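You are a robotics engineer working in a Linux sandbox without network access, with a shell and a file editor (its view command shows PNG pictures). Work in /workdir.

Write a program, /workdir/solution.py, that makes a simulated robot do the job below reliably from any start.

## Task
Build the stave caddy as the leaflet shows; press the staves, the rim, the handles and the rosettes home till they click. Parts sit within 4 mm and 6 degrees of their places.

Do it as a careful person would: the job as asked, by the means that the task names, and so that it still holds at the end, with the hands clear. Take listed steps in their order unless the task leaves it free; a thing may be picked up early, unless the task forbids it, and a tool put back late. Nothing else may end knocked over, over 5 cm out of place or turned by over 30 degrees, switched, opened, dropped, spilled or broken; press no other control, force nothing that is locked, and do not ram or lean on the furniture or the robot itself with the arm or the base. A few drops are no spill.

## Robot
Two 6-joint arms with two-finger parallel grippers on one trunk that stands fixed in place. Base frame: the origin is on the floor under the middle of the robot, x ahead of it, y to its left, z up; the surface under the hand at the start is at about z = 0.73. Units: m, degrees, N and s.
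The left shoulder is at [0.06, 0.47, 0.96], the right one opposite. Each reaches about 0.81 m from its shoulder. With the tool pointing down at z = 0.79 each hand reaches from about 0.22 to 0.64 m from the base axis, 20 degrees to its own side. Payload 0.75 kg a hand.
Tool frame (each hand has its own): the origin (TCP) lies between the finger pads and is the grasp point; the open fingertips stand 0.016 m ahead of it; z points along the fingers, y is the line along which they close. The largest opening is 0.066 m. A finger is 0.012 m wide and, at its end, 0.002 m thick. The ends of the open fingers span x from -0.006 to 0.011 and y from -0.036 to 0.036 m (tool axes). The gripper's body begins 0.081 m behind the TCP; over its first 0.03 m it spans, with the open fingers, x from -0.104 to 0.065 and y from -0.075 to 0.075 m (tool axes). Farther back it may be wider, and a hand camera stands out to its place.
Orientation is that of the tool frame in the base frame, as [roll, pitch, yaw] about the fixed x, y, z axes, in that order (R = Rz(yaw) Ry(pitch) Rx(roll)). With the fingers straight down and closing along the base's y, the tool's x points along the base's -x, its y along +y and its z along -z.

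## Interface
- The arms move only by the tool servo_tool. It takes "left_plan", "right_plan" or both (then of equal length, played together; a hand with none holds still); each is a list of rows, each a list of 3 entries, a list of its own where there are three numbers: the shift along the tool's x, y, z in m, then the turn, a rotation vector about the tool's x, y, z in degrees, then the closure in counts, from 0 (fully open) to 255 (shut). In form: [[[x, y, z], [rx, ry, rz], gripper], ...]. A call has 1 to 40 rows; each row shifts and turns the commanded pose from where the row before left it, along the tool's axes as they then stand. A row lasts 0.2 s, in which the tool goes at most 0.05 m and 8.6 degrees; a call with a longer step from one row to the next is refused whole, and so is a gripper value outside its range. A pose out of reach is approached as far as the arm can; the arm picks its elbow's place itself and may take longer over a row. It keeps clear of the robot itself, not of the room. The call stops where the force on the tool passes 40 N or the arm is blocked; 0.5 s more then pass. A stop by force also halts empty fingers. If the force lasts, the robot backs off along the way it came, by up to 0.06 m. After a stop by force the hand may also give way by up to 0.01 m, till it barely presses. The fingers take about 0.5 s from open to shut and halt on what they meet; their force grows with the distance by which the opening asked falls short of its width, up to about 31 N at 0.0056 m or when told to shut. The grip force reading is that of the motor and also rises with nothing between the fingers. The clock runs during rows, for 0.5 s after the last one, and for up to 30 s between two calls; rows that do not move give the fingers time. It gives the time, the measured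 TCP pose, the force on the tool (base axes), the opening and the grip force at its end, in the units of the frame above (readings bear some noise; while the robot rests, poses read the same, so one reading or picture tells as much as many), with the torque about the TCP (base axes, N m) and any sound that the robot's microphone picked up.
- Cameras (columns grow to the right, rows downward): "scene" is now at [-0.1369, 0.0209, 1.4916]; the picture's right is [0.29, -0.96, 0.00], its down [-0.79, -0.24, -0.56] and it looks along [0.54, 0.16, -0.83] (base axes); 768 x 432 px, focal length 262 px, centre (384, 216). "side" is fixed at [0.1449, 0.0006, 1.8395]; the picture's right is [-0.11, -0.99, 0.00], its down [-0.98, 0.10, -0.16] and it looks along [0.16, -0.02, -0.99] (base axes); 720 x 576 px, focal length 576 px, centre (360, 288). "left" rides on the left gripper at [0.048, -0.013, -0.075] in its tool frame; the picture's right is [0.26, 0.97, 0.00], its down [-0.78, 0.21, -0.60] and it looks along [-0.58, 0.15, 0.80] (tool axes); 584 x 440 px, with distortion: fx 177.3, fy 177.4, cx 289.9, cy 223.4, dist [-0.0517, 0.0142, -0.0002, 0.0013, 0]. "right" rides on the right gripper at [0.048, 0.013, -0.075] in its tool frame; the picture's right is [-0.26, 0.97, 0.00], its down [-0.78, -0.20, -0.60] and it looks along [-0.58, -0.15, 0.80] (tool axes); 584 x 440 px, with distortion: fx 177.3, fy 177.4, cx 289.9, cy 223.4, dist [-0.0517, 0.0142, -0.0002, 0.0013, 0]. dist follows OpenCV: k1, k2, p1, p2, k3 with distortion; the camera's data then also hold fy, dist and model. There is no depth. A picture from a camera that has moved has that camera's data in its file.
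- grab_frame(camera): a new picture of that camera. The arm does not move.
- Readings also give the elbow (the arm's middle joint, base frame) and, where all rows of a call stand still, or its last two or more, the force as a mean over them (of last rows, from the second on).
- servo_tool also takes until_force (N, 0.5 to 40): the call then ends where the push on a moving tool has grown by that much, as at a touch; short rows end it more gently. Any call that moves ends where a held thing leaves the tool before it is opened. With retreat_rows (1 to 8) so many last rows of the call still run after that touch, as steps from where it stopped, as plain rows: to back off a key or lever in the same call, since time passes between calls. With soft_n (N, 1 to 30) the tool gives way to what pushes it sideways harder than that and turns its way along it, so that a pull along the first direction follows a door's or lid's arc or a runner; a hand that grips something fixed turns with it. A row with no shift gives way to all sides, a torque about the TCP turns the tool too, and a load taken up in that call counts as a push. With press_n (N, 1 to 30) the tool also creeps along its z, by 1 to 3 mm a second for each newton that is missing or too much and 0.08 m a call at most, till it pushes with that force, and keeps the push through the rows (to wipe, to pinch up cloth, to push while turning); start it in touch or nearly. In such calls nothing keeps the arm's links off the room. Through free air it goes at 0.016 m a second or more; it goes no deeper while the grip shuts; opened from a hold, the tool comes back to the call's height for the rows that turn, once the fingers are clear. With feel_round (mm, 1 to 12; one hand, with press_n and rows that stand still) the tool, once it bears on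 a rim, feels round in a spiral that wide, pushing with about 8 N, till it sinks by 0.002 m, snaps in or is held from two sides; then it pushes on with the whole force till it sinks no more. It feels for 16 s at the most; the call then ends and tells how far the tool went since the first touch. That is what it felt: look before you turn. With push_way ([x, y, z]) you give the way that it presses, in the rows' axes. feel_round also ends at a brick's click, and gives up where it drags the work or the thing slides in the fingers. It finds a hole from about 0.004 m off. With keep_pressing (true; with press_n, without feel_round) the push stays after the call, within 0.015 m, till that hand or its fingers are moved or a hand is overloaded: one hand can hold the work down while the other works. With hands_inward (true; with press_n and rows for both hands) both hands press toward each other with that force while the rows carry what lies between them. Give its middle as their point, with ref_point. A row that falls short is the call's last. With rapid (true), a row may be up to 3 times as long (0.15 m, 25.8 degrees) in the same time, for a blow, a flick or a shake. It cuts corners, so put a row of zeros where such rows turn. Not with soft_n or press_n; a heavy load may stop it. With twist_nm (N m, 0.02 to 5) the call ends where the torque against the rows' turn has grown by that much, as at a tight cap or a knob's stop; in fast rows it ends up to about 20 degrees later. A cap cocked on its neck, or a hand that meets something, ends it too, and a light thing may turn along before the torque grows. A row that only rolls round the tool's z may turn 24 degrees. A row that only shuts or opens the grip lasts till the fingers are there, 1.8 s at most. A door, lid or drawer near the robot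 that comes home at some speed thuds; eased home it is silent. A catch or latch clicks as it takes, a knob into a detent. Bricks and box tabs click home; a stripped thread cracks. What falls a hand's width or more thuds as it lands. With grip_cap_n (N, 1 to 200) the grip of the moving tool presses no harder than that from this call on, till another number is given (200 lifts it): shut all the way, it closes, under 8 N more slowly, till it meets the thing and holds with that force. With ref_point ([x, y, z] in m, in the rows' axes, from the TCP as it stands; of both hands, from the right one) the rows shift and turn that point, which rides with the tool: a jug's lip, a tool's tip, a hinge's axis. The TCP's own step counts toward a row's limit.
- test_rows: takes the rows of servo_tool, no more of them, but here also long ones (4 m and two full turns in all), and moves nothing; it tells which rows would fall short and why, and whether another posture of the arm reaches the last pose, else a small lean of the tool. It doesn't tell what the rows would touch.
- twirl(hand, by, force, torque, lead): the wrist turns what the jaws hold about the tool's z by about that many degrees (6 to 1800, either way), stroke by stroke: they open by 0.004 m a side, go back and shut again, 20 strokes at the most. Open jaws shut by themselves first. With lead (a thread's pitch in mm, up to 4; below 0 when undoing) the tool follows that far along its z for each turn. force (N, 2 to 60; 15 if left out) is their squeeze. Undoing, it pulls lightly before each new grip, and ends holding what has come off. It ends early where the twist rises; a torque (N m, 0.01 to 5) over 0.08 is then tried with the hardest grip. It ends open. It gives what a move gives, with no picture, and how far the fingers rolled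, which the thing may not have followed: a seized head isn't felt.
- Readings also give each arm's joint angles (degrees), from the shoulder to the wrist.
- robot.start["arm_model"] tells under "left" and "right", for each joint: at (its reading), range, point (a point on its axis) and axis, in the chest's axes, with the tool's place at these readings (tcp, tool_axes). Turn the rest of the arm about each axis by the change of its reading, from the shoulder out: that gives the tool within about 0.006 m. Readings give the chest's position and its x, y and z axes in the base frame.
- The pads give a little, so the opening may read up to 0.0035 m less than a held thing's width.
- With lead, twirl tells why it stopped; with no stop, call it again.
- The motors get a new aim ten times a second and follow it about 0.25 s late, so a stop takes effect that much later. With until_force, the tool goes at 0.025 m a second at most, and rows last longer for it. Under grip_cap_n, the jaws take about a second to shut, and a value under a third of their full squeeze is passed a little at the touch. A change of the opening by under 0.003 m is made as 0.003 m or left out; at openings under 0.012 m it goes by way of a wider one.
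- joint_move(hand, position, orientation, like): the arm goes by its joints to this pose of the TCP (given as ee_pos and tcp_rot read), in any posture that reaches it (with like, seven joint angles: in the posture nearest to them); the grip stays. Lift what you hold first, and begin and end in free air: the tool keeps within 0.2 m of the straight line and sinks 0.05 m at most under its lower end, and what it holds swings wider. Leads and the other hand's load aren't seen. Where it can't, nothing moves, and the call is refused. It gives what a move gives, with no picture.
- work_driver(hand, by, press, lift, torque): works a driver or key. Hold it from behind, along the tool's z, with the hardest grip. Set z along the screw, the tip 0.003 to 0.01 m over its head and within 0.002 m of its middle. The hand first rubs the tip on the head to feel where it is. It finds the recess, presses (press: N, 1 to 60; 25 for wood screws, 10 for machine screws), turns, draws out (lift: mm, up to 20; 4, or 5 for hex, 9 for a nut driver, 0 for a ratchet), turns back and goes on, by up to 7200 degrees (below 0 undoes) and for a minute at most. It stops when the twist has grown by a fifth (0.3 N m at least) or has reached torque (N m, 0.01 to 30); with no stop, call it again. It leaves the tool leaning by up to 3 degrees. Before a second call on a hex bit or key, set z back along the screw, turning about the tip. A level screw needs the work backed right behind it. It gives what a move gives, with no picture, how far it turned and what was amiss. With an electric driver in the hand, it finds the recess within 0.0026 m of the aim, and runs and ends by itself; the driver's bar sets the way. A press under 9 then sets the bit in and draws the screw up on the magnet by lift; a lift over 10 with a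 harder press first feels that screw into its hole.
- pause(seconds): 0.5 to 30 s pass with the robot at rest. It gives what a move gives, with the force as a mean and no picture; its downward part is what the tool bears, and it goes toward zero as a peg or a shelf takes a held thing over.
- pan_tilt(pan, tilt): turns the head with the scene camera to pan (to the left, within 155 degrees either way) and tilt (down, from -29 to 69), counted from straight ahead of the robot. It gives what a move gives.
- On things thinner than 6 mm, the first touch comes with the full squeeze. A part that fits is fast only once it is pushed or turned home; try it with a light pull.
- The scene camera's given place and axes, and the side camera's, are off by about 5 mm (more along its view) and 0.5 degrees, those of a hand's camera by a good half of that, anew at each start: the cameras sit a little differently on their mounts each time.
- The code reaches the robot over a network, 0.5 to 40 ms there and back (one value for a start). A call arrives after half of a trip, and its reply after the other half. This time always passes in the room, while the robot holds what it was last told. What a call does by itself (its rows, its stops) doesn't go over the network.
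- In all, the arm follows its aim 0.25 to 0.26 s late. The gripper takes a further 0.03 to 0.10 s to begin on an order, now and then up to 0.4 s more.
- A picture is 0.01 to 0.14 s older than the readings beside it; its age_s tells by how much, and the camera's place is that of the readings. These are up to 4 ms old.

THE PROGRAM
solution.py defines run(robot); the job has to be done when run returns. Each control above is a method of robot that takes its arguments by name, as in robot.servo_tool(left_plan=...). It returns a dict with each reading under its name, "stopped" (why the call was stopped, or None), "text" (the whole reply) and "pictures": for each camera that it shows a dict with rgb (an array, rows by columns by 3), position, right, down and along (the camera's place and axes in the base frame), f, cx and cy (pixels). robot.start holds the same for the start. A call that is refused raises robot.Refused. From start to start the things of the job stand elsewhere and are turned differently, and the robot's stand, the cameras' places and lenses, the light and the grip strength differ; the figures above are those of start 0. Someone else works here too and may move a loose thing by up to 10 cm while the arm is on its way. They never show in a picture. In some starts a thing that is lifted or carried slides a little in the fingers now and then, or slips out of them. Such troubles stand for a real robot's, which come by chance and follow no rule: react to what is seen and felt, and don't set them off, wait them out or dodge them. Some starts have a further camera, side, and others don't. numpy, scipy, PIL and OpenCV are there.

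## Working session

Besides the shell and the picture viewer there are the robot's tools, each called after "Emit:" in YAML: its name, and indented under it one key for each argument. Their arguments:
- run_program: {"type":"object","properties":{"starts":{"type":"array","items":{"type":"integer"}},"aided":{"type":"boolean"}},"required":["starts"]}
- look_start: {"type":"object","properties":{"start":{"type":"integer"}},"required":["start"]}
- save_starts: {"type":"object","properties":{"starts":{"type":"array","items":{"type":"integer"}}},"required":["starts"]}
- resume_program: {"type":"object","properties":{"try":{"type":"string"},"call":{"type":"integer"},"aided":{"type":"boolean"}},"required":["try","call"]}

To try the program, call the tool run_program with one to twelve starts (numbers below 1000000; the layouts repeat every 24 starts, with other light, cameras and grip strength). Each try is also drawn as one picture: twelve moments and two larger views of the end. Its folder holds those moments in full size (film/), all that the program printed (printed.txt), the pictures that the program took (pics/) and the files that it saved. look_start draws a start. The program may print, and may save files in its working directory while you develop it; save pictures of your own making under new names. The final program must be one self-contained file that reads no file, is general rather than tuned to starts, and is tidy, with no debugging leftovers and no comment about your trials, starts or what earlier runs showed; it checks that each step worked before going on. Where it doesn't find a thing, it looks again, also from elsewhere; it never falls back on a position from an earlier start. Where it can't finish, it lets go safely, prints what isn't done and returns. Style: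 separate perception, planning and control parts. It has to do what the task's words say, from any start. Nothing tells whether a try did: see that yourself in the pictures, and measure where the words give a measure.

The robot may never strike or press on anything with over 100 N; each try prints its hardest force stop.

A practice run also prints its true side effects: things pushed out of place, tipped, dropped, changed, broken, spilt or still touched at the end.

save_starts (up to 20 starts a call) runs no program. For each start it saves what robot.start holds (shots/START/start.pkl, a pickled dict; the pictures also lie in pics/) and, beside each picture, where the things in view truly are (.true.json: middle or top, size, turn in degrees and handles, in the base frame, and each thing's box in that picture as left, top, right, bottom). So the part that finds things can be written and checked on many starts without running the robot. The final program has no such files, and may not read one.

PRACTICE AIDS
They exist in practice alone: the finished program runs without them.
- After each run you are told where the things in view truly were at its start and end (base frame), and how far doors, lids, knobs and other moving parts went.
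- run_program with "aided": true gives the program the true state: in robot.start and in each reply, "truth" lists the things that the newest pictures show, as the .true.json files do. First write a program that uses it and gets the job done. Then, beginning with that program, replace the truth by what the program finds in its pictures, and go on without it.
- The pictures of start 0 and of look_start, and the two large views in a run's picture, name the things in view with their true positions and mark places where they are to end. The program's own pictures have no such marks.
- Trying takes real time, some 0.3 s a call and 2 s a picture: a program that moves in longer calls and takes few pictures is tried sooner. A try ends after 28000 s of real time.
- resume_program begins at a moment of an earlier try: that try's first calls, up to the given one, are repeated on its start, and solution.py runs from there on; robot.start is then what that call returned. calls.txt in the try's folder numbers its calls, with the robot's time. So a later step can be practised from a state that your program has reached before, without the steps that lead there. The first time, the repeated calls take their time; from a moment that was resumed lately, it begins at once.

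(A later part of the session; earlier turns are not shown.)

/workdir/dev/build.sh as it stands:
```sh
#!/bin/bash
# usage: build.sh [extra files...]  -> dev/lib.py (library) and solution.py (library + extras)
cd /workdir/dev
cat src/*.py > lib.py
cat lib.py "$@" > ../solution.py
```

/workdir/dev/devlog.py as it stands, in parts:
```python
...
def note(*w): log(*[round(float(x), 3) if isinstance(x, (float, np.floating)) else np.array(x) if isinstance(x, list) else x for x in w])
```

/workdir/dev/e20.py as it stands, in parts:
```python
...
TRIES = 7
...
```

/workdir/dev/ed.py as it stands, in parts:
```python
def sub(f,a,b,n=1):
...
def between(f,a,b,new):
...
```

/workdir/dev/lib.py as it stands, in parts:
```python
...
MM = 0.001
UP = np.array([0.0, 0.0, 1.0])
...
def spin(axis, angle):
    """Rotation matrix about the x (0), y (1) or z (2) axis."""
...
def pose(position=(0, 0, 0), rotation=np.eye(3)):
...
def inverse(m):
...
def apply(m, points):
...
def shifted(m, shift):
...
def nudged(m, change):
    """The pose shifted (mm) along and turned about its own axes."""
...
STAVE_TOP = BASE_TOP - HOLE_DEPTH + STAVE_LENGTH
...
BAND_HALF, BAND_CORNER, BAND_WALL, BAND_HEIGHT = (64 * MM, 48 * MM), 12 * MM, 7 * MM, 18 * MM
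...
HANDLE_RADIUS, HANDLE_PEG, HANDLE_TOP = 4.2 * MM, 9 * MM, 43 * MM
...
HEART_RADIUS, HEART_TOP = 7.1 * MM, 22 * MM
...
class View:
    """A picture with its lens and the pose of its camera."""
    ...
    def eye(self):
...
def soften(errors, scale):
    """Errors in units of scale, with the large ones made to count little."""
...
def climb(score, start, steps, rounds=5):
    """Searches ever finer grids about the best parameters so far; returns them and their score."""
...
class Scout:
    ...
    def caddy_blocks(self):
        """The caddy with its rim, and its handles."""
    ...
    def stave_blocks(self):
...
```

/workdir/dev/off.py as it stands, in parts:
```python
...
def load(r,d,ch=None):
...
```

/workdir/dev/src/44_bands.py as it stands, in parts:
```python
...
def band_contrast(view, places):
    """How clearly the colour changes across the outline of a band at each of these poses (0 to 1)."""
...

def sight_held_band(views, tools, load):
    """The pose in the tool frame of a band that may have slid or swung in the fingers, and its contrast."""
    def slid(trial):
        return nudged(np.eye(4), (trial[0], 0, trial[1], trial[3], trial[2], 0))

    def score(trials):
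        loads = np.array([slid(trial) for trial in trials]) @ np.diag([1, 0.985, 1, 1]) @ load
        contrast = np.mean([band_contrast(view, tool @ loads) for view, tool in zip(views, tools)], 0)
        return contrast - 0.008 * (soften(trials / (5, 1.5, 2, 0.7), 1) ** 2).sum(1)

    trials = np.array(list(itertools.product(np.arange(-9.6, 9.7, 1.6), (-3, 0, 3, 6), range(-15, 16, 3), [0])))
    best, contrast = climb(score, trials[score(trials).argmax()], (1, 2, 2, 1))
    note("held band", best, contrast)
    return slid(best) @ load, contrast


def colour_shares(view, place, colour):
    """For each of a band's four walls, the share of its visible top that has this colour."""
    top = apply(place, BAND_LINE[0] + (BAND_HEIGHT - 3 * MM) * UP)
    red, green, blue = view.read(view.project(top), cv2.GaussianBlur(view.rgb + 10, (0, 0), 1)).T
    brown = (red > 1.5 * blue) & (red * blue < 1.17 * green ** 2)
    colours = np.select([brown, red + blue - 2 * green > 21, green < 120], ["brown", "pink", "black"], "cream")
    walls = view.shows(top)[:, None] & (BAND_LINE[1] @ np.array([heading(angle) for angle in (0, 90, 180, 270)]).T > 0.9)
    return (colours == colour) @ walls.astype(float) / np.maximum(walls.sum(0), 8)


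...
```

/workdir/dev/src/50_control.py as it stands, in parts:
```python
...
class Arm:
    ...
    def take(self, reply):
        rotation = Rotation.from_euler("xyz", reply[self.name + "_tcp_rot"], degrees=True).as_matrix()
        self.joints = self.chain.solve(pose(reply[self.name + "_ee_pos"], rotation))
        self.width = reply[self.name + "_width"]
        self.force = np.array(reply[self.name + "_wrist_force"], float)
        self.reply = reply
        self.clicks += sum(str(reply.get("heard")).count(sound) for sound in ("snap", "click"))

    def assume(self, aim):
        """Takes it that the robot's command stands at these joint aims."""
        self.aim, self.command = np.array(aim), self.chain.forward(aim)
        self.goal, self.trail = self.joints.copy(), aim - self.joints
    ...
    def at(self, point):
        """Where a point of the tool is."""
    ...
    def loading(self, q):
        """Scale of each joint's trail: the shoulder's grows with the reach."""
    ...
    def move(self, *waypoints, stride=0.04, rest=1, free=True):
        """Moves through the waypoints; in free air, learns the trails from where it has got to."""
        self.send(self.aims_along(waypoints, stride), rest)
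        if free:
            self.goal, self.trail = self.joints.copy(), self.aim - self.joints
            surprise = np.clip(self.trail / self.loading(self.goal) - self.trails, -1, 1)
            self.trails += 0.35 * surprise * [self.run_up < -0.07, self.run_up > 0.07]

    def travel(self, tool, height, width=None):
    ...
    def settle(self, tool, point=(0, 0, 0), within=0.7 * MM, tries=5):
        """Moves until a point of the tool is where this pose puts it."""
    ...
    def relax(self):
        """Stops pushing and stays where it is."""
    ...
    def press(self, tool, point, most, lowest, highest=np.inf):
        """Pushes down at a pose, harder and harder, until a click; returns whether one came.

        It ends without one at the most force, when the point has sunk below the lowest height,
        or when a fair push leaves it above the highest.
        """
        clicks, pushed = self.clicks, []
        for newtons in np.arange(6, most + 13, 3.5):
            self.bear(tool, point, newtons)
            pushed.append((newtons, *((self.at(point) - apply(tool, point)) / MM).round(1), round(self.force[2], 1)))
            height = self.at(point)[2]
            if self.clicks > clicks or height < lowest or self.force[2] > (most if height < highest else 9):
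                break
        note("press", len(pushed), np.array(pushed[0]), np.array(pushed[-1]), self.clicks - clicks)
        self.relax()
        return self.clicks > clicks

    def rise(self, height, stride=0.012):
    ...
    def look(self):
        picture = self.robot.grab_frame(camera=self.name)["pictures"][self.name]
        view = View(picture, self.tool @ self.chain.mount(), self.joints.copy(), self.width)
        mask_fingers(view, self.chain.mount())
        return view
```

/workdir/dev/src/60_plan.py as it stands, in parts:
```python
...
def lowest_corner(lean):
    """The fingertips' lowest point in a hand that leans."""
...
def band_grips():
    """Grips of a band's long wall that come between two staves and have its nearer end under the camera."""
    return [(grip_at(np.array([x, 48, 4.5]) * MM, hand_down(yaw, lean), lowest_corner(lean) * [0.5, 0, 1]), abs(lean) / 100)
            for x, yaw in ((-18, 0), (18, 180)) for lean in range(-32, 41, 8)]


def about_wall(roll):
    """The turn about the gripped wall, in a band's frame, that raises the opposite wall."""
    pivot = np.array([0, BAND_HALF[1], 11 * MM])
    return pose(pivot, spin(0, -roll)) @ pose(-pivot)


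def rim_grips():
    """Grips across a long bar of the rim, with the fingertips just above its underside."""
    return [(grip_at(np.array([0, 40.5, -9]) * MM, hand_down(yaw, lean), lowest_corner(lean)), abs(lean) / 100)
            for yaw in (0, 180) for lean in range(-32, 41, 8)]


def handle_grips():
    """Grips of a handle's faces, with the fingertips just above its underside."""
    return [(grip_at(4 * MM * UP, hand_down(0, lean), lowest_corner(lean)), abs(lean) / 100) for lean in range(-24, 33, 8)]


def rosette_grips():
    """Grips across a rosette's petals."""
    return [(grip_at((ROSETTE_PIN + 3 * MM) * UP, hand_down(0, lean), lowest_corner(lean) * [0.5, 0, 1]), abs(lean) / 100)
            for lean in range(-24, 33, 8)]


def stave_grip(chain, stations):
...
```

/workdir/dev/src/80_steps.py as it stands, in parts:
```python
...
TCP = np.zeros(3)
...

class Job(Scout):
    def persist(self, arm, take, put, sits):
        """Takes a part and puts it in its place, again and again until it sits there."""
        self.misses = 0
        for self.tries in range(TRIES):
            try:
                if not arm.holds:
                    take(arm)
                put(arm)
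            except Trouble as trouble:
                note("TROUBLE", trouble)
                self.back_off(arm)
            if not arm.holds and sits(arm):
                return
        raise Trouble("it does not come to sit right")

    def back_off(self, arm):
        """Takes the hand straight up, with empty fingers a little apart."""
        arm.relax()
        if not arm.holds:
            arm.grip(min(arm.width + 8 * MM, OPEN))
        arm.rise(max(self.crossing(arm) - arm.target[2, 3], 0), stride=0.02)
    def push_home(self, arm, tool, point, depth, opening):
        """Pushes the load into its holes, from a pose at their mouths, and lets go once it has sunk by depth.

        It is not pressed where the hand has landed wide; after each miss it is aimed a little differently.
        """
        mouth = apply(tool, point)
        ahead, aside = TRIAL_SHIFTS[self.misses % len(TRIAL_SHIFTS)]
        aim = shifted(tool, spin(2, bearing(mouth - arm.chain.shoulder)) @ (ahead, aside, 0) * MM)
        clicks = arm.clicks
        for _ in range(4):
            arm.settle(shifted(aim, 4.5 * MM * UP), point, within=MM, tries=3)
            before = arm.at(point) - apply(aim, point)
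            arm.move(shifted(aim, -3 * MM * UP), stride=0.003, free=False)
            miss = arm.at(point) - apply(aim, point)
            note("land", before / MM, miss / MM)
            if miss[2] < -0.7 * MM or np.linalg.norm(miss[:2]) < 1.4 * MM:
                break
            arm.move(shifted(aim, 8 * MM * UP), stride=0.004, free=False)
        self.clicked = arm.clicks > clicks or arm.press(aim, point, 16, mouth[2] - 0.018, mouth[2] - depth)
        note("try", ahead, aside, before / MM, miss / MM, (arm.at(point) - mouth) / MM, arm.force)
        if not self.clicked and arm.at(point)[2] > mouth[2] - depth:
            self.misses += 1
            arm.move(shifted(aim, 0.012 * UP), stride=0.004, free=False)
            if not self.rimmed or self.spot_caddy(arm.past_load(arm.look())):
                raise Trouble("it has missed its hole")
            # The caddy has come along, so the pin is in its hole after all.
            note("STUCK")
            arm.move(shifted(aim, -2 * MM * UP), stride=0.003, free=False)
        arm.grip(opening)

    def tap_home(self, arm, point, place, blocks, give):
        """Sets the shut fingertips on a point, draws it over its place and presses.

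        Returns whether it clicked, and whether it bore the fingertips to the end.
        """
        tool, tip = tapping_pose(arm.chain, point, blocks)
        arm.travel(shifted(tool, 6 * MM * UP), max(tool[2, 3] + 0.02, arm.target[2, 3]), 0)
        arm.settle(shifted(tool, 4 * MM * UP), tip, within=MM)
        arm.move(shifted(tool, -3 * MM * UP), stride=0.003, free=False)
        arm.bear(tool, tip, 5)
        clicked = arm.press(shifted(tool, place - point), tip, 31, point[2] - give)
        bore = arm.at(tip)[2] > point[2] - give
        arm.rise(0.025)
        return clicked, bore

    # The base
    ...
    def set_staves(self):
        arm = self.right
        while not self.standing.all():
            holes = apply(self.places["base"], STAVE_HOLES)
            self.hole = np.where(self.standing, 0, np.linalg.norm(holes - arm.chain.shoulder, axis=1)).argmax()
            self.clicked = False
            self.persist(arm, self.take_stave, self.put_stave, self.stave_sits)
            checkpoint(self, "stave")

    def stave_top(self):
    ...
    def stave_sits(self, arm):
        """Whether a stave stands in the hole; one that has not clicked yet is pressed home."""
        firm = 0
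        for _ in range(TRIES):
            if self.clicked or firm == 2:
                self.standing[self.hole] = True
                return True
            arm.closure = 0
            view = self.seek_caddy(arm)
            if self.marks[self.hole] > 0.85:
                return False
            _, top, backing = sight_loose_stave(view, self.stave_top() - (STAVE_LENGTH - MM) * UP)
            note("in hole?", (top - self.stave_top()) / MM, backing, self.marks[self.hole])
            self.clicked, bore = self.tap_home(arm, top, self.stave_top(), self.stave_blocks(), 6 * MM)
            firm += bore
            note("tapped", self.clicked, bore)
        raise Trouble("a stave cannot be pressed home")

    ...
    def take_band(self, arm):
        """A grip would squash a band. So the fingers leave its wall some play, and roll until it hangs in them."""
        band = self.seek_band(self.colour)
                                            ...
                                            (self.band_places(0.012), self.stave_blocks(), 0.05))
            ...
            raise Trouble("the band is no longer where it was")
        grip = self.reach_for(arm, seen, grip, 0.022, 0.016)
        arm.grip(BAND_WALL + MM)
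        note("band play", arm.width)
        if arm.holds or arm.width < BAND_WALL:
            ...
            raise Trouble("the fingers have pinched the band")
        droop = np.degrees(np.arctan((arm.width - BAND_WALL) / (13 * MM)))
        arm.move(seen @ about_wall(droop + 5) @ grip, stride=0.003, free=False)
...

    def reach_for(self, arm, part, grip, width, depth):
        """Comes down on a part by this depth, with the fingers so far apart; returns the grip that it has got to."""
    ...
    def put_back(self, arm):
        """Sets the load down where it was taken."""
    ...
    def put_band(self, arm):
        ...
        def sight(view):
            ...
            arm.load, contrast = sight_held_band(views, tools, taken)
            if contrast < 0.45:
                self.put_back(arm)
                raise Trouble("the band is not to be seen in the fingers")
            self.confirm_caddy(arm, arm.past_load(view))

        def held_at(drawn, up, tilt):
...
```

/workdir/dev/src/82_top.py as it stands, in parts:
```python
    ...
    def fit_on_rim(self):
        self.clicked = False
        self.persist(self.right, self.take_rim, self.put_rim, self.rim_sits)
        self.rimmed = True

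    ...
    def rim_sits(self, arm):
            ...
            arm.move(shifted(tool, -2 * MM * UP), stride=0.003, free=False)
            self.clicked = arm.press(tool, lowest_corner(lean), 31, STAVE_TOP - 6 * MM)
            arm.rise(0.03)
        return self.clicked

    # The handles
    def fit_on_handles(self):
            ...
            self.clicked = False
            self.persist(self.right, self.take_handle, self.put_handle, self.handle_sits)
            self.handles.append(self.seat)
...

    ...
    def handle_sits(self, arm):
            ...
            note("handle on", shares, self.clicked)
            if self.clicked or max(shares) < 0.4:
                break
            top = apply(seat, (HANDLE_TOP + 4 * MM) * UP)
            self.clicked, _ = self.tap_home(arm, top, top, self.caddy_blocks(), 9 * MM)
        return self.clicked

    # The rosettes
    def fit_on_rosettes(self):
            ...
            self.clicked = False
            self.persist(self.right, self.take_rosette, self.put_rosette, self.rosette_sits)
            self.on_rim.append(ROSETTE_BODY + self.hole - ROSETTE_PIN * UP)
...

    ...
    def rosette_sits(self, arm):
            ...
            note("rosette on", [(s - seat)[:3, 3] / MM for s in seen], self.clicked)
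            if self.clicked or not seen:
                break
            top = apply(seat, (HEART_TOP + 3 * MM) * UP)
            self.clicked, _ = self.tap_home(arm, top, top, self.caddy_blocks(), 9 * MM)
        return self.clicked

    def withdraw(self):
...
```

```bash
cd /workdir/dev && cp -r src /workdir/dev/src_046 && cat > /tmp/e.py <<'EOF'
from ed import *
# 1 trail learning
sub('50_control.py','''            surprise = np.clip(self.trail / self.loading(self.goal) - self.trails, -1, 1)
            self.trails += 0.35 * surprise * [self.run_up < -0.07, self.run_up > 0.07]
''','''            loading = self.loading(self.goal)
            surprise = np.clip(self.trail / loading - self.trails, -1, 1) * np.clip(2 * loading, 0, 1) ** 4
            self.trails += 0.35 * surprise * [self.run_up < -0.07, self.run_up > 0.07]
''')
# 2 clicks
sub('50_control.py','''        self.reply = reply
        self.clicks += sum(str(reply.get("heard")).count(sound) for sound in ("snap", "click"))
''','''        self.reply = reply
        self.listen(reply)

    def listen(self, reply):
        self.clicks += sum(str(reply.get("heard")).count(sound) for sound in ("snap", "click"))
''')
sub('50_control.py','''        picture = self.robot.grab_frame(camera=self.name)["pictures"][self.name]
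        view = View(picture, self.tool''','''        reply = self.robot.grab_frame(camera=self.name)
        self.listen(reply)
        view = View(reply["pictures"][self.name], self.tool''')
sub('50_control.py','''until a click; returns whether one came.

        It ends without one''','''until a click.

        It ends without one''')
sub('50_control.py','''        self.relax()
        return self.clicks > clicks
''','''        self.relax()
''')
sub('80_steps.py','''class Job(Scout):
    def persist(self, arm, take, put, sits):
        """Takes a part and puts it in its place, again and again until it sits there."""
        self.misses = 0
''','''class Job(Scout):
    @property
    def clicks(self):
        return self.left.clicks + self.right.clicks

    @property
    def clicked(self):
        """Whether a click has been heard since the present part was taken."""
        return self.clicks > self.earlier_clicks

    def persist(self, arm, take, put, sits):
        """Takes a part and puts it in its place, again and again until it sits there."""
        self.misses, self.earlier_clicks = 0, self.clicks
''')
sub('80_steps.py','''                    take(arm)
                put(arm)
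''','''                    take(arm)
                    self.earlier_clicks = self.clicks
                put(arm)
''')
sub('80_steps.py','''        clicks = arm.clicks
        for _ in range(4):
            arm.settle(shifted(aim, 4.5''','''        for _ in range(4):
            arm.settle(shifted(aim, 4.5''')
sub('80_steps.py','''        self.clicked = arm.clicks > clicks or arm.press(aim, point, 16, mouth[2] - 0.018, mouth[2] - depth)
''','''        if not self.clicked:
            arm.press(aim, point, 16, mouth[2] - 0.018, mouth[2] - depth)
''')
sub('80_steps.py','''        """Sets the shut fingertips on a point, draws it over its place and presses.

        Returns whether it clicked, and whether it bore the fingertips to the end.
        """''','''        """Sets the shut fingertips on a point, draws it over its place and presses; returns whether it bore them."""''')
sub('80_steps.py','''        clicked = arm.press(shifted(tool, place - point), tip, 31, point[2] - give)
        bore = arm.at(tip)[2] > point[2] - give
        arm.rise(0.025)
        return clicked, bore
''','''        if not self.clicked:
            arm.press(shifted(tool, place - point), tip, 31, point[2] - give)
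        bore = arm.at(tip)[2] > point[2] - give
        arm.rise(0.025)
        return bore
''')
sub('80_steps.py','''            self.clicked = False
            self.persist(arm, self.take_stave''','''            self.persist(arm, self.take_stave''')
sub('80_steps.py','''            self.clicked, bore = self.tap_home(arm, top, self.stave_top(), self.stave_blocks(), 6 * MM)
            firm += bore
            note("tapped", self.clicked, bore)
''','''            firm += self.tap_home(arm, top, self.stave_top(), self.stave_blocks(), 6 * MM)
            note("tapped", self.clicked, firm)
''')
sub('82_top.py','''        self.clicked = False
        self.persist(self.right, self.take_rim''','''        self.persist(self.right, self.take_rim''')
sub('82_top.py','''            self.clicked = False
            self.persist(self.right, self.take_handle''','''            self.persist(self.right, self.take_handle''')
sub('82_top.py','''            self.clicked = False
            self.persist(self.right, self.take_rosette''','''            self.persist(self.right, self.take_rosette''')
sub('82_top.py','''            self.clicked = arm.press(tool, lowest_corner(lean), 31, STAVE_TOP - 6 * MM)
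            arm.rise(0.03)
        return self.clicked
''','''            if not self.clicked:
                arm.press(tool, lowest_corner(lean), 31, STAVE_TOP - 6 * MM)
            arm.rise(0.03)
        return self.clicked or rim[2, 3] < STAVE_TOP + 2 * MM
''')
sub('82_top.py','''            if self.clicked or max(shares) < 0.4:
                break
            top = apply(seat, (HANDLE_TOP + 4 * MM) * UP)
            self.clicked, _ = self.tap_home(arm, top, top, self.caddy_blocks(), 9 * MM)
        return self.clicked
''','''            if self.clicked or max(shares) < 0.4:
                return self.clicked
            top = apply(seat, (HANDLE_TOP + 4 * MM) * UP)
            bore = self.tap_home(arm, top, top, self.caddy_blocks(), 9 * MM)
        return self.clicked or bore
''')
sub('82_top.py','''            if self.clicked or not seen:
                break
            top = apply(seat, (HEART_TOP + 3 * MM) * UP)
            self.clicked, _ = self.tap_home(arm, top, top, self.caddy_blocks(), 9 * MM)
        return self.clicked
''','''            if self.clicked or not seen:
                return self.clicked
            top = apply(seat, (HEART_TOP + 3 * MM) * UP)
            bore = self.tap_home(arm, top, top, self.caddy_blocks(), 9 * MM)
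        return self.clicked or bore
''')
# 3 band grips
sub('60_plan.py','np.array([x, 48, 4.5]) * MM','np.array([x, 48, -1]) * MM')
sub('60_plan.py','pivot = np.array([0, BAND_HALF[1], 11 * MM])','pivot = np.array([0, BAND_HALF[1], 9 * MM])')
sub('80_steps.py','''        grip = self.reach_for(arm, seen, grip, 0.022, 0.016)
        arm.grip(BAND_WALL + MM)
''','''        self.reach_for(arm, shifted(seen, 4 * MM * UP), grip, 0.022, 0.018)
        arm.move(seen @ grip, stride=0.003, free=False)
        arm.taken_at, miss = seen @ grip, apply(inverse(seen @ grip), arm.at(TCP))
        note("band reached", miss / MM)
        grip = grip @ pose(miss * [1, 0, 1])
        arm.grip(BAND_WALL + MM)
''')
sub('80_steps.py','(arm.width - BAND_WALL) / (13 * MM)','(arm.width - BAND_WALL) / (16 * MM)')
# 4 held band
between('44_bands.py','def sight_held_band','def colour_shares','''def about_wall(roll):
    """The turn about the gripped wall, in a band's frame, that raises the opposite wall."""
    pivot = np.array([0, BAND_HALF[1], BAND_HEIGHT / 2])
    return pose(pivot, spin(0, -roll)) @ pose(-pivot)


def sight_held_band(views, tools, load):
    """The pose in the tool frame of a band that may have slid, swung or drooped in the fingers, and its contrast."""
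    def slid(trial):
        return nudged(np.eye(4), (trial[0], 0, trial[1], 0, trial[2], 0)) @ load @ about_wall(-trial[3])

    def score(trials):
        loads = np.diag([1, 0.985, 1, 1]) @ np.array([slid(trial) for trial in trials])
        contrast = np.mean([band_contrast(view, tool @ loads) for view, tool in zip(views, tools)], 0)
        return contrast - 0.008 * (soften(trials / (5, 1.5, 2, 3), 1) ** 2).sum(1)

    trials = np.array(list(itertools.product(np.arange(-9.6, 9.7, 1.6), (-3, 0, 3, 6), range(-15, 16, 3), (0, 4, 8, 12))))
    best, contrast = climb(score, trials[score(trials).argmax()], (1, 2, 2, 1.5))
    note("held band", best, contrast)
    return slid(best), contrast


''')
between('60_plan.py','def about_wall','def rim_grips','')
# 5
sub('80_steps.py','''            if contrast < 0.45:
                self.put_back(arm)
''','''            if contrast < 0.45:
                arm.grip(0)
                if arm.holds:
                    self.put_back(arm)
''')
EOF
python /tmp/e.py && ./build.sh devlog.py e20.py && python -c "import lib" && cat src/10_robot* src/43_pad* src/46_rim* src/42_staves* src/41_table*; grep -n "heard" /workdir/runs/046_start31/log.txt | head -5
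```

```text
29:[124]    >> heard: snap
41:[148]    >> heard: snap
57:[185]    >> heard: snap
69:[203]    >> heard: snap
81:[222]    >> heard: snapTraceback (most recent call last):
  File "/tmp/e.py", line 1, in <module>
    from ed import *
ModuleNotFoundError: No module named 'ed'
```

```bash
cd /workdir/dev && PYTHONPATH=. python /tmp/e.py && ./build.sh devlog.py e20.py && python -c "import lib" && cat src/10_robot* src/43_pad* src/46_rim* src/42_staves* src/41_table*
```

```text
# ======================================================================================
# Kinematics
# ======================================================================================

UPPER_ARM, FOREARM, HAND = np.array([0.06, 0.0, 0.3]), 0.3, 0.1995
FLANGE = np.array([[0.0, 0.0, 1.0], [0.0, 1.0, 0.0], [-1.0, 0.0, 0.0]])
JOINT_LOW = np.array([-150.0, -60.0, 30.0, -80.0, 8.0, -168.0])
JOINT_HIGH = np.array([150.0, 67.0, 160.0, 80.0, 120.0, 168.0])


class Chain:
    """One arm's links, with the offsets of its joints and the mount of its camera."""

    def __init__(self, name):
        self.side = 1.0 if name == "right" else -1.0
        self.shoulder = np.array([0.06, -0.47 * self.side, 0.96])
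        place = np.array([0.0483, 0.0128 * self.side, -0.0742])
        along = unit([-0.5768, -0.1528 * self.side, 0.8025])
        right = unit(np.cross(UP, along)) * -1.0
        self.nominal_mount = pose(place, np.column_stack([right, np.cross(along, right), along]))
        self.offsets = np.zeros(6)
        self.mount_error = np.zeros(6)

    def mount(self, error=None):
        """The camera's pose in the tool frame."""
        error = self.mount_error if error is None else error
        nominal = self.nominal_mount
        return pose(nominal[:3, 3] + error[:3] * MM, nominal[:3, :3] @ from_rotvec(error[3:]))

    def links(self, q):
        """Tool pose, and a point and the direction of each joint's axis."""
        s = self.side
        waist = spin(2, s * q[0])
        elbow = self.shoulder + waist @ spin(1, q[1]) @ UPPER_ARM
        fore = waist @ spin(1, q[1] + q[2] - 90)
        wrist = elbow + FOREARM * fore[:, 0]
        rolled = fore @ spin(0, s * q[3])
        hand = rolled @ spin(1, q[4]) @ spin(0, s * q[5])
        points = np.array([self.shoulder, self.shoulder, elbow, elbow, wrist, wrist])
        axes = np.array([s * UP, waist[:, 1], waist[:, 1], s * fore[:, 0], rolled[:, 1], s * hand[:, 0]])
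        return pose(wrist + HAND * hand[:, 0], hand @ FLANGE), points, axes

    def forward(self, q):
        return self.links(q)[0]

    def levers(self, q, point):
        """Speed of a point that rides with the tool, per radian of each joint (6 x 3)."""
        _, points, axes = self.links(q)
        return np.cross(axes, point - points)

    def solve(self, tool):
        """Joint angles for a tool pose, elbow up; a pose beyond the reach is drawn in towards the shoulder."""
        s = self.side
        w = tool[:3, 3] - HAND * tool[:3, 2] - self.shoulder
        upper = np.linalg.norm(UPPER_ARM)
        crank = np.degrees(np.arctan2(UPPER_ARM[0], UPPER_ARM[2]))
        span = np.clip(np.linalg.norm(w), 0.05, upper + FOREARM - 3 * MM)
        lift = np.degrees(np.arccos((upper ** 2 + span ** 2 - FOREARM ** 2) / (2 * upper * span)))
        bend = np.degrees(np.arccos((span ** 2 - upper ** 2 - FOREARM ** 2) / (2 * upper * FOREARM)))
        q1 = np.degrees(np.arctan2(np.hypot(w[0], w[1]), w[2])) - lift - crank
        q2 = bend + crank
        m = (spin(2, bearing(w)) @ spin(1, q1 + q2 - 90)).T @ tool[:3, :3] @ FLANGE.T
        wrist = np.degrees([s * np.arctan2(m[1, 0], -m[2, 0]), np.arccos(np.clip(m[0, 0], -1, 1)),
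                            s * np.arctan2(m[0, 1], m[0, 2])])
        return np.array([s * bearing(w), q1, q2, *wrist])

    def true_pose(self, q):
        """Where the tool truly is when the motors read q."""
        return self.forward(q + self.offsets)

    def joints_for(self, tool):
        """What the motors read when the tool truly is at this pose."""
        return self.solve(tool) - self.offsets

    def margin(self, tool):
        """Degrees between a pose and the nearest end of a joint's useful range."""
        q = self.joints_for(tool)
        return min((q - JOINT_LOW).min(), (JOINT_HIGH - q).min())



PAD_CORE = box_sides(*np.subtract(PAD_HALF, PAD_ROUNDING), 3 * MM, 9)


def blueness(view):
    if "blue" not in view.cache:
        view.cache["blue"] = 150 * np.log((view.rgb[..., 2] + 15) / (view.rgb[..., 1] + 15))
    return view.cache["blue"]


def fit_pad(views, place, spread):
    """The pose of the pad's underside, from a guess, and how well its outline bears that out."""
    def outline(change, eye):
        pad = moved(place, change)
        points, normals = apply(pad, PAD_CORE[0]), PAD_CORE[1] @ pad[:3, :3].T
        far = ((eye - points) * normals).sum(1) < 0
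        points[:, 2] += np.where(far, PAD_THICKNESS - PAD_ROUNDING, PAD_ROUNDING)
        tangents = np.cross(UP, normals)
        return points + PAD_ROUNDING * unit(np.cross(tangents, eye - points)), tangents

    change, marks = fit_outline(views, outline, spread, layer=blueness, reaches=(6, 3, 2))
    return moved(place, change), support(marks)


def pad_guesses(view, middle, half, z):
    """Poses of patches that are purple and as large as the pad, the likeliest first."""
    chart = Chart(middle, half, z + 0.7 * PAD_THICKNESS, 2 * MM)
    shown = view.shows(chart.points)
    if not shown.any():
        return []
    layer = chart.of(view, blueness(view))
    layer = shown * np.clip(layer - np.median(layer[shown]), -15, 70)

    def paint(x, y):
        beyond = box_distance(x, y, *PAD_HALF)
        inside, around = beyond < 0, (beyond > 4 * MM) & (beyond < 16 * MM)
        return inside / inside.sum() - around / around.sum()

    found = chart.matches(layer, paint, 0.07, np.arange(0, 180, 5), 3, 0.05)
    return [flat_pose(x, y, z, yaw) for x, y, yaw, score in found if score > 12]


def find_pads(view, middle, half, z, spread=(10, 10, 10)):
    """Poses at which the view seems to show the pad lying at height z, the likeliest first."""
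    fits = [fit_pad([view], guess, spread) for guess in pad_guesses(view, middle, half, z)]
    return [place for place, backing in sorted(fits, key=lambda fit: -fit[1]) if backing > 0.6]


def rim_edges():
    """Points and tangents of the holes and the window in the rim's top face."""
    window, normals = box_sides(*RIM_WINDOW, 3 * MM, 14)
    parts = [circles(STAVE_HOLES, 5.1 * MM, 12), circles(RIM_HOLES[10:], 2.8 * MM, 10), (window, np.cross(UP, normals))]
    return [np.vstack(column) for column in zip(*parts)]


RIM_EDGES = rim_edges()


def rim_outline(place, eye=None):
    return apply(place, RIM_EDGES[0]), RIM_EDGES[1] @ place[:3, :3].T


def rim_contrast(view, places):
    """For each pose and each point of the rim's outline, how much lighter the face is than the opening."""
    if "light" not in view.cache:
        view.cache["light"] = np.log(view.rgb.mean(2) + 25)
    points, tangents = RIM_EDGES
    sides = points + np.multiply.outer([1.2 * MM, -1.2 * MM], np.cross(tangents, UP))
    pixels = view.project(sides[:, None] @ np.swapaxes(places[:, :3, :3], 1, 2) + places[:, None, :3, 3])
    face, opening = view.read(pixels, view.cache["light"])
    return (face - opening) * (view.read(pixels[0], view.free) > 0.99)


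def fit_rim(view, place, spread):
    """The pose of the rim's top face, from a guess, and its support; spread is that of its shifts (mm) and turns."""
    trials = np.array(list(itertools.product(range(-8, 9, 2), range(-8, 9, 2), [0], [0], [0], range(-6, 7, 2))), float)
    scores = np.tanh(4 * rim_contrast(view, np.array([nudged(place, trial) for trial in trials]))).mean(1)
    change, marks = fit_outline([view], lambda c, eye: rim_outline(nudged(place, c)), spread, trials[scores.argmax()])
    place = nudged(place, change)
    return place, support(marks * (rim_contrast(view, place[None]) > 0.06), 0.15)


def rim_guesses(view, middle, half, z):
    """Poses of light frames about a darker window, as large as the rim's."""
    chart = Chart(middle, half, z, 2 * MM)
    shown = view.shows(chart.points)
    if not shown.any():
        return []
    layer = np.log(chart.of(view)[..., 0] + 25)
    layer = shown * (layer - np.median(layer[shown]))

    def paint(x, y):
        beyond = box_distance(x, y, *RIM_WINDOW)
        bars, window = (beyond > MM) & (beyond < 18 * MM), (beyond < -MM) & (beyond > -14 * MM)
        return bars / bars.sum() - window / window.sum()

    return [flat_pose(x, y, z, yaw) for x, y, yaw, _ in chart.matches(layer, paint, 0.08, np.arange(0, 180, 4), 3, 0.04)]


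# ======================================================================================
# Perception: the parts
# ======================================================================================

RACKED = (TRAY + RACK_HEIGHT + 4 * MM, TRAY + STAVE_LENGTH - STAVE_TAPER)


def find_rack(views, middle):
    """The pose of the stave rack, by its two rows of staves, and how clearly each stave shows."""
    chart = Chart(middle, 0.24, 0.0, 1.6 * MM)
    layer = np.concatenate([standing_score(views, rows, *RACKED) for rows in np.array_split(chart.points, 6)])
    layer = cv2.dilate(layer.astype(np.float32), np.ones((3, 3)))

    def paint(x, y):
        return (np.hypot(x[..., None] - RACK_PLACES[:, 0], y[..., None] - RACK_PLACES[:, 1]) < 1.6 * MM).any(-1)

    def score(trials):
        return standing_score(views, laid_out(trials, RACK_PLACES), *RACKED).mean(1)

    guesses = chart.matches(layer, paint, 0.11, np.arange(-45, 45.1, 1.5), 4, 0.006)
    best = max((climb(score, guess[:3], (MM, MM, 0.6), 4) for guess in guesses), key=lambda fit: fit[1])[0]
    rack = flat_pose(*best[:2], TRAY, best[2])
    return rack, standing_score(views, apply(rack, RACK_PLACES), *RACKED)


def stave_outline(eye, feet, tops, bare, with_foot=False):
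    """Points and tangents of staves as seen from the eye: the sides, from the share bare of their
    length up, then the top face and, if wanted, the near half of the foot."""
    feet, tops = np.asarray(feet)[..., None, :], np.asarray(tops)[..., None, :]
    axis = unit(tops - feet)
    side = unit(np.cross(axis, tops - eye))
    front = np.cross(axis, side)
    centres = feet + np.linspace(bare, 0.95, 6)[:, None] * (tops - feet)
    points = [centres + STAVE_RADIUS * side, centres - STAVE_RADIUS * side]
    tangents = [np.broadcast_to(axis, centres.shape)] * 2
    arcs = [(tops, STAVE_END_RADIUS, np.arange(0, 360, 36))]
    if with_foot:
        arcs.append((feet + STAVE_TAPER * axis, STAVE_RADIUS, np.linspace(-50, 50, 8)))
    for centre, radius, angles in arcs:
        cos, sin = np.cos(np.radians(angles))[:, None], np.sin(np.radians(angles))[:, None]
        points.append(centre + radius * (cos * front + sin * side))
        tangents.append(cos * side - sin * front)
    return np.concatenate(points, -2), np.concatenate(tangents, -2)


def fit_stave(views, ends, grid, spread, bare, with_foot=False):
    """The foot and the top of a stave whose ends(parameters) are nearly known, and the fit's support."""
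    def outline(parameters, eye):
        return stave_outline(eye, *ends(parameters), bare, with_foot)

    trials = np.array(list(itertools.product(*grid)), float)
    scores = np.mean([edge_strength(view, *outline(trials, view.eye))[0].mean(1) for view in views], 0)
    scores -= 0.01 * (soften(trials / spread, 1) ** 2).sum(1)
    parameters, marks = fit_outline(views, outline, spread, trials[scores.argmax()], reaches=(2.0, 1.5))
    return *ends(parameters), support(marks)


def sight_loose_stave(view, foot):
    """Foot, top and support of a stave that stands in the hole with this foot, and may lean."""
    def ends(shift):
        lean = shift @ np.eye(3)[:2] * MM
        return foot + 0 * lean, foot + STAVE_LENGTH * unit(lean + STAVE_LENGTH * UP)

    return fit_stave([view], ends, [np.arange(-14, 14.1, 0.75)] * 2, (8, 8), 0.2)


def sight_held_stave(views, tool, stave):
    """The pose of the stave in the fingers, which may have swung in them or slid, and its support."""
    foot, top = apply(stave, [(0, 0, 0), STAVE_LENGTH * UP])
    across = tool[:3, 1]
    along = unit(np.cross(across, UP))

    def ends(p):
        upper = top + p[..., 2:] @ np.array([along, across]) * MM
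        lower = foot + p[..., :2] @ np.array([along, across]) * MM
        return upper + STAVE_LENGTH * unit(lower - upper), upper

    views = [view.riding_with(views[-1]) for view in views]
    grid = [np.arange(-26, 26.1, 1), np.arange(-4, 4.1, 1), np.arange(-9, 9.1, 1), [0]]
    foot, top, backing = fit_stave(views, ends, grid, (6, 1.5, 2, 0.5), 0.06, with_foot=True)
    return pose(foot, turn_onto(stave[:3, 2], top - foot) @ stave[:3, :3]), backing


# ======================================================================================
# Perception: the table
# ======================================================================================

def mosaic(chart, views):
    """The middle colour of each cell of a chart over the views that show it; black if none does."""
    layers = np.array([np.where(view.shows(chart.points)[..., None], chart.of(view), np.nan) for view in views])
    layers[0][np.isnan(layers).all(0)] = 0
    return np.nanmedian(layers, 0).astype(np.float32)


def sight_room(views, base):
    """Points of the table about the base, and how far each is from the nearest edge of anything else."""
    chart = Chart((0.42, base[1, 3]), 0.27, TABLE, 2 * MM)
    smooth = cv2.GaussianBlur(np.log(mosaic(chart, views) + 25), (0, 0), 1.0)
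    slope = np.hypot(cv2.Sobel(smooth, cv2.CV_32F, 1, 0), cv2.Sobel(smooth, cv2.CV_32F, 0, 1)).max(2) / 8
    local = apply(inverse(base), chart.points)
    edges = (slope > 0.035) & (box_distance(local[..., 0], local[..., 1], *BASE_HALF) > 0.02)
    labels, _ = ndimage.label(edges, np.ones((3, 3)))
    edges &= np.bincount(labels.ravel())[labels] > 120
    return chart.points, ndimage.distance_transform_edt(~edges) * chart.cell
```

```bash
cd /workdir/dev && cat /workdir/runs/046_start41/log.txt | cut -c1-260 | head -50; ls /workdir/runs/046_start41/ /workdir/runs/046_start41/film; grep -h "pad grip\|rim grip" /workdir/runs/04[3-6]_*/log.txt | cut -c1-120
```

```text
[51] rack [ 0.45 -0.38] [0.46 0.5  0.3  0.39 0.5  0.42 0.46 0.34 0.39 0.33]
[51] spot [ 0.31 -0.02] [ 0.39 -0.06]
[53] caddy [-0.13 -0.36 -0.  ] -0.063 [1.] [1. 1. 1. 1. 1. 1. 1. 1. 1. 1.]
[53] base [ 0.36 -0.1 ] -76.032
[53] haul right 0.057 0.408 139.0
[60] depth -0.893
[74] caddy [-1.88  0.91 -0.  ] -2.504 [1.] [1. 1. 1. 1. 1. 1. 1. 1. 1. 1.]
[74] base [ 0.31 -0.02] -15.52
[74] checkpoint centred
[76] caddy [ 0.26 -0.24 -0.  ] -0.075 [1.] [1. 1. 1. 1. 1. 1. 1. 1. 1. 1.]
[80] pad grip [ 233.22 -463.39  738.36] -2.91 0.0 [ 0.   0.  19.6]
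[81]    >> right hand out of reach, approached as far as the arm can: row 22 (row 22: the arm would meet the robot's body; short by 0.008 m and 0.0 degrees)
[81] TROUBLE the right arm fell short
[84] checkpoint trouble
[86] caddy [-0.31  0.18 -0.  ] 0.096 [1.] [1. 1. 1. 1. 1. 1. 1. 1. 1. 1.]
[90] pad grip [ 233.04 -463.53  737.72] -2.997 0.0 [ 0.   0.  19.6]
[91]    >> right hand out of reach, approached as far as the arm can: row 22 (row 22: the arm would meet the robot's body; short by 0.009 m and 0.0 degrees)
[91] TROUBLE the right arm fell short
[94] checkpoint trouble
[96] caddy [ 0.15 -0.27 -0.  ] -0.044 [1.] [1. 1. 1. 1. 1. 1. 1. 1. 1. 1.]
[100] pad grip [ 232.93 -463.6   738.32] -2.916 0.0 [ 0.   0.  19.6]
[101]    >> right hand out of reach, approached as far as the arm can: row 21 (row 21: the arm would meet the robot's body; short by 0.011 m and 0.0 degrees)
[101] TROUBLE the right arm fell short
[104] checkpoint trouble
[106] caddy [-0.4   0.24 -0.  ] -0.022 [1.] [1. 1. 1. 1. 1. 1. 1. 1. 1. 1.]
[110] pad grip [ 233.11 -463.38  738.48] -2.894 0.0 [ 0.   0.  19.6]
[111]    >> right hand out of reach, approached as far as the arm can: row 21 (row 21: the arm would meet the robot's body; short by 0.012 m and 0.0 degrees)
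[111] TROUBLE the right arm fell short
[114] checkpoint trouble
[116] caddy [ 0.36 -0.08 -0.  ] 0.048 [1.] [1. 1. 1. 1. 1. 1. 1. 1. 1. 1.]
[120] pad grip [ 232.91 -463.31  738.72] -2.862 0.0 [ 0.   0.  19.6]
[121]    >> right hand out of reach, approached as far as the arm can: row 22 (row 22: the arm would meet the robot's body; short by 0.007 m and 0.0 degrees)
[121] TROUBLE the right arm fell short
[124] checkpoint trouble
[126] caddy [-0.08 -0.28 -0.01] -0.013 [1.] [1. 1. 1. 1. 1. 1. 1. 1. 1. 1.]
[130] pad grip [ 233.16 -463.27  738.19] -2.933 0.0 [ 0.   0.  19.6]
[131]    >> right hand out of reach, approached as far as the arm can: row 22 (row 22: the arm would meet the robot's body; short by 0.009 m and 0.0 degrees)
[131] TROUBLE the right arm fell short
[134] checkpoint trouble
[136] caddy [ 0.18  0.38 -0.01] 0.032 [1.] [1. 1. 1. 1. 1. 1. 1. 1. 1. 1.]
[140] pad grip [ 233.12 -463.55  737.86] -2.977 0.0 [ 0.   0.  19.6]
[141]    >> right hand out of reach, approached as far as the arm can: row 21 (row 21: the arm would meet the robot's body; short by 0.005 m and 0.0 degrees)
[141] TROUBLE the right arm fell short
[144] checkpoint trouble
[146] caddy [-0.31 -0.24 -0.  ] -0.081 [1.] [1. 1. 1. 1. 1. 1. 1. 1. 1. 1.]
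[149] checkpoint trouble
[152] checkpoint trouble
/workdir/runs/046_start41/:
calls.txt
ck_104.pkl
ck_114.pkl
ck_124.pkl
ck_134.pkl
ck_144.pkl
ck_149.pkl
ck_152.pkl
ck_74.pkl
ck_84.pkl
ck_94.pkl
film
film.png
log.txt
pics
printed.txt
rec.pkl
solution.py

/workdir/runs/046_start41/film:
00_0s.png
01_20s.png
02_42s.png
03_60s.png
04_80s.png
05_100s.png
06_112s.png
07_135s.png
08_167s.png
09_197s.png
10_236s.png
11_276s.png
[69] pad grip [ 284.28 -355.48  739.3 ] 0.959 0.0 [ 0.   0.  19.6]
[154] pad grip [ 325.45 -521.37  737.96] 0.964 0.0 [ 0.   0.  19.6]
[159] pad grip [ 339.93 -389.18  737.89] 0.961 0.0 [ 0.   0.  19.6]
[639] rim grip [ 316.36 -248.98  749.36] 0.961 0.0 [ 0.  40.5  7.6]
[655] rim grip [ 312.81 -248.6   749.43] 0.961 0.0 [ 0.  40.5  7.6]
[77] pad grip [ 400.36 -354.08  735.67] 0.613 18.0 [ 0.58 -0.   20.64]
[76] pad grip [ 308.31 -401.62  736.84] 0.957 0.0 [ 0.   0.  19.6]
[102] pad grip [313.32 -21.21 745.74] 0.961 0.0 [ 0.   0.  19.6]
[74] pad grip [ 362.05 -429.42  739.27] 0.953 0.0 [ 0.   0.  19.6]
[78] pad grip [ 279.59 -351.44  736.41] 0.96 0.0 [ 0.   0.  19.6]
[539] rim grip [ 292.06 -145.6   749.52] -0.755 8.0 [-3.63 40.5   8.27]
[78] pad grip [ 392.57 -370.22  737.03] 0.964 0.0 [ 0.   0.  19.6]
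[71] pad grip [ 339.12 -446.79  738.13] 0.952 0.0 [ 0.   0.  19.6]
[95] pad grip [ 221.69 -333.84  739.56] 0.476 18.0 [11.42  0.   20.64]
[118] pad grip [329.01   5.58 745.91] 0.96 0.0 [ 0.   0.  19.6]
[75] pad grip [ 308.56 -401.48  736.57] 0.957 0.0 [ 0.   0.  19.6]
[523] rim grip [ 274.4  -185.77  749.84] -1.251 0.0 [ 0.  40.5  7.6]
[79] pad grip [ 393.04 -370.18  737.19] 0.966 0.0 [ 0.   0.  19.6]
[521] rim grip [ 363.07 -175.45  749.41] 0.939 0.0 [ 0.  40.5  7.6]
[80] pad grip [ 328.13 -361.12  738.29] 0.96 0.0 [ 0.   0.  19.6]
[487] rim grip [ 328.94 -205.9   749.42] 0.962 0.0 [ 0.  40.5  7.6]
[72] pad grip [ 338.82 -446.57  738.31] 0.952 0.0 [ 0.   0.  19.6]
[498] rim grip [ 321.28 -292.5   749.64] 0.961 0.0 [ 0.  40.5  7.6]
[96] pad grip [ 320.35 -313.48  738.5 ] 0.963 0.0 [ 0.   0.  19.6]
[518] rim grip [ 311.44 -158.78  749.51] 0.963 0.0 [ 0.  40.5  7.6]
[161] pad grip [ 325.52 -519.99  737.17] 0.963 0.0 [ 0.   0.  19.6]
[572] rim grip [ 316.57 -309.66  749.55] 0.961 0.0 [ 0.  40.5  7.6]
[72] pad grip [ 278.99 -451.83  737.65] 0.96 0.0 [ 0.   0.  19.6]
[534] rim grip [ 288.28 -245.57  749.95] -0.706 0.0 [ 0.  40.5  7.6]
[546] rim grip [ 288.64 -245.38  749.86] -0.718 0.0 [ 0.  40.5  7.6]
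[80] pad grip [ 233.22 -463.39  738.36] -2.91 0.0 [ 0.   0.  19.6]
[90] pad grip [ 233.04 -463.53  737.72] -2.997 0.0 [ 0.   0.  19.6]
[100] pad grip [ 232.93 -463.6   738.32] -2.916 0.0 [ 0.   0.  19.6]
[110] pad grip [ 233.11 -463.38  738.48] -2.894 0.0 [ 0.   0.  19.6]
[120] pad grip [ 232.91 -463.31  738.72] -2.862 0.0 [ 0.   0.  19.6]
[130] pad grip [ 233.16 -463.27  738.19] -2.933 0.0 [ 0.   0.  19.6]
[140] pad grip [ 233.12 -463.55  737.86] -2.977 0.0 [ 0.   0.  19.6]
[78] pad grip [ 361.86 -426.81  738.35] 0.953 0.0 [ 0.   0.  19.6]
[95] pad grip [ 364.1  -427.96  739.48] 0.954 0.0 [ 0.   0.  19.6]
```

```bash
cd /workdir/dev && python -c "
import cv2,numpy as np
a=cv2.imread('/workdir/runs/046_start41/film/06_112s.png'); print(a.shape)
import glob
b=cv2.imread(glob.glob('/workdir/runs/046_start41/pics/000_scene.png')[0]); print(b.shape)
h=500
a=cv2.resize(a,None,fx=h/a.shape[0],fy=h/a.shape[0]); b=cv2.resize(b,None,fx=h/b.shape[0],fy=h/b.shape[0])
cv2.imwrite('/workdir/v/a.png',np.hstack([a,b]))"; ls /workdir/shots | head -40; python -c "
import json
for s in range(24):
    try:
        import glob
        T={}
        for f in glob.glob(f'/workdir/shots/{s}/pics/*.true.json')+glob.glob(f'/workdir/shots/{s}/*.true.json'):
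            d=json.load(open(f)); d=d if isinstance(d,list) else d.get('things',d)
            for t in d: T[t['name']]=t
        p=[t for n,t in T.items() if 'pad' in n]
        print(s,[(t.get('centre') or t.get('middle'),t.get('yaw',t.get('turn'))) for t in p])
    except Exception as e: print(s,e)
"
```

```text
(400, 640, 3)
(432, 768, 3)
0
1
10
1001
11
12
124
13
14
15
16
17
18
19
2
20
21
22
23
271828
3
31415
4
4242
5
5002
6
7
77777
8
9
999
0 [([0.28, -0.36, 0.745], -90.0)]
1 [([0.211, -0.334, 0.745], -157.0)]
2 [([0.304, -0.406, 0.745], -87.0)]
3 [([0.273, -0.351, 0.745], -129.0)]
4 [([0.393, -0.372, 0.745], 45.0)]
5 [([0.371, -0.382, 0.745], -24.0)]
6 [([0.33, -0.36, 0.745], -90.0)]
7 [([0.335, -0.446, 0.745], -83.0)]
8 [([0.269, -0.34, 0.745], -3.0)]
9 [([0.444, -0.457, 0.745], -168.0)]
10 [([0.324, -0.313, 0.745], -87.0)]
11 [([0.211, -0.399, 0.745], -164.0)]
12 [([0.321, -0.518, 0.745], 26.0)]
13 [([0.366, -0.417, 0.745], -88.0)]
14 [([0.27, -0.456, 0.745], 74.0)]
15 [([0.377, -0.342, 0.745], 129.0)]
16 [([0.337, -0.392, 0.745], -54.0)]
17 [([0.232, -0.461, 0.745], -91.0)]
18 [([0.392, -0.351, 0.745], 95.0)]
19 [([0.395, -0.343, 0.745], 82.0)]
20 [([0.33, -0.513, 0.745], 177.0)]
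21 [([0.399, -0.43, 0.745], 2.0)]
22 [([0.351, -0.434, 0.745], -87.0)]
23 [([0.449, -0.475, 0.745], 132.0)]
```

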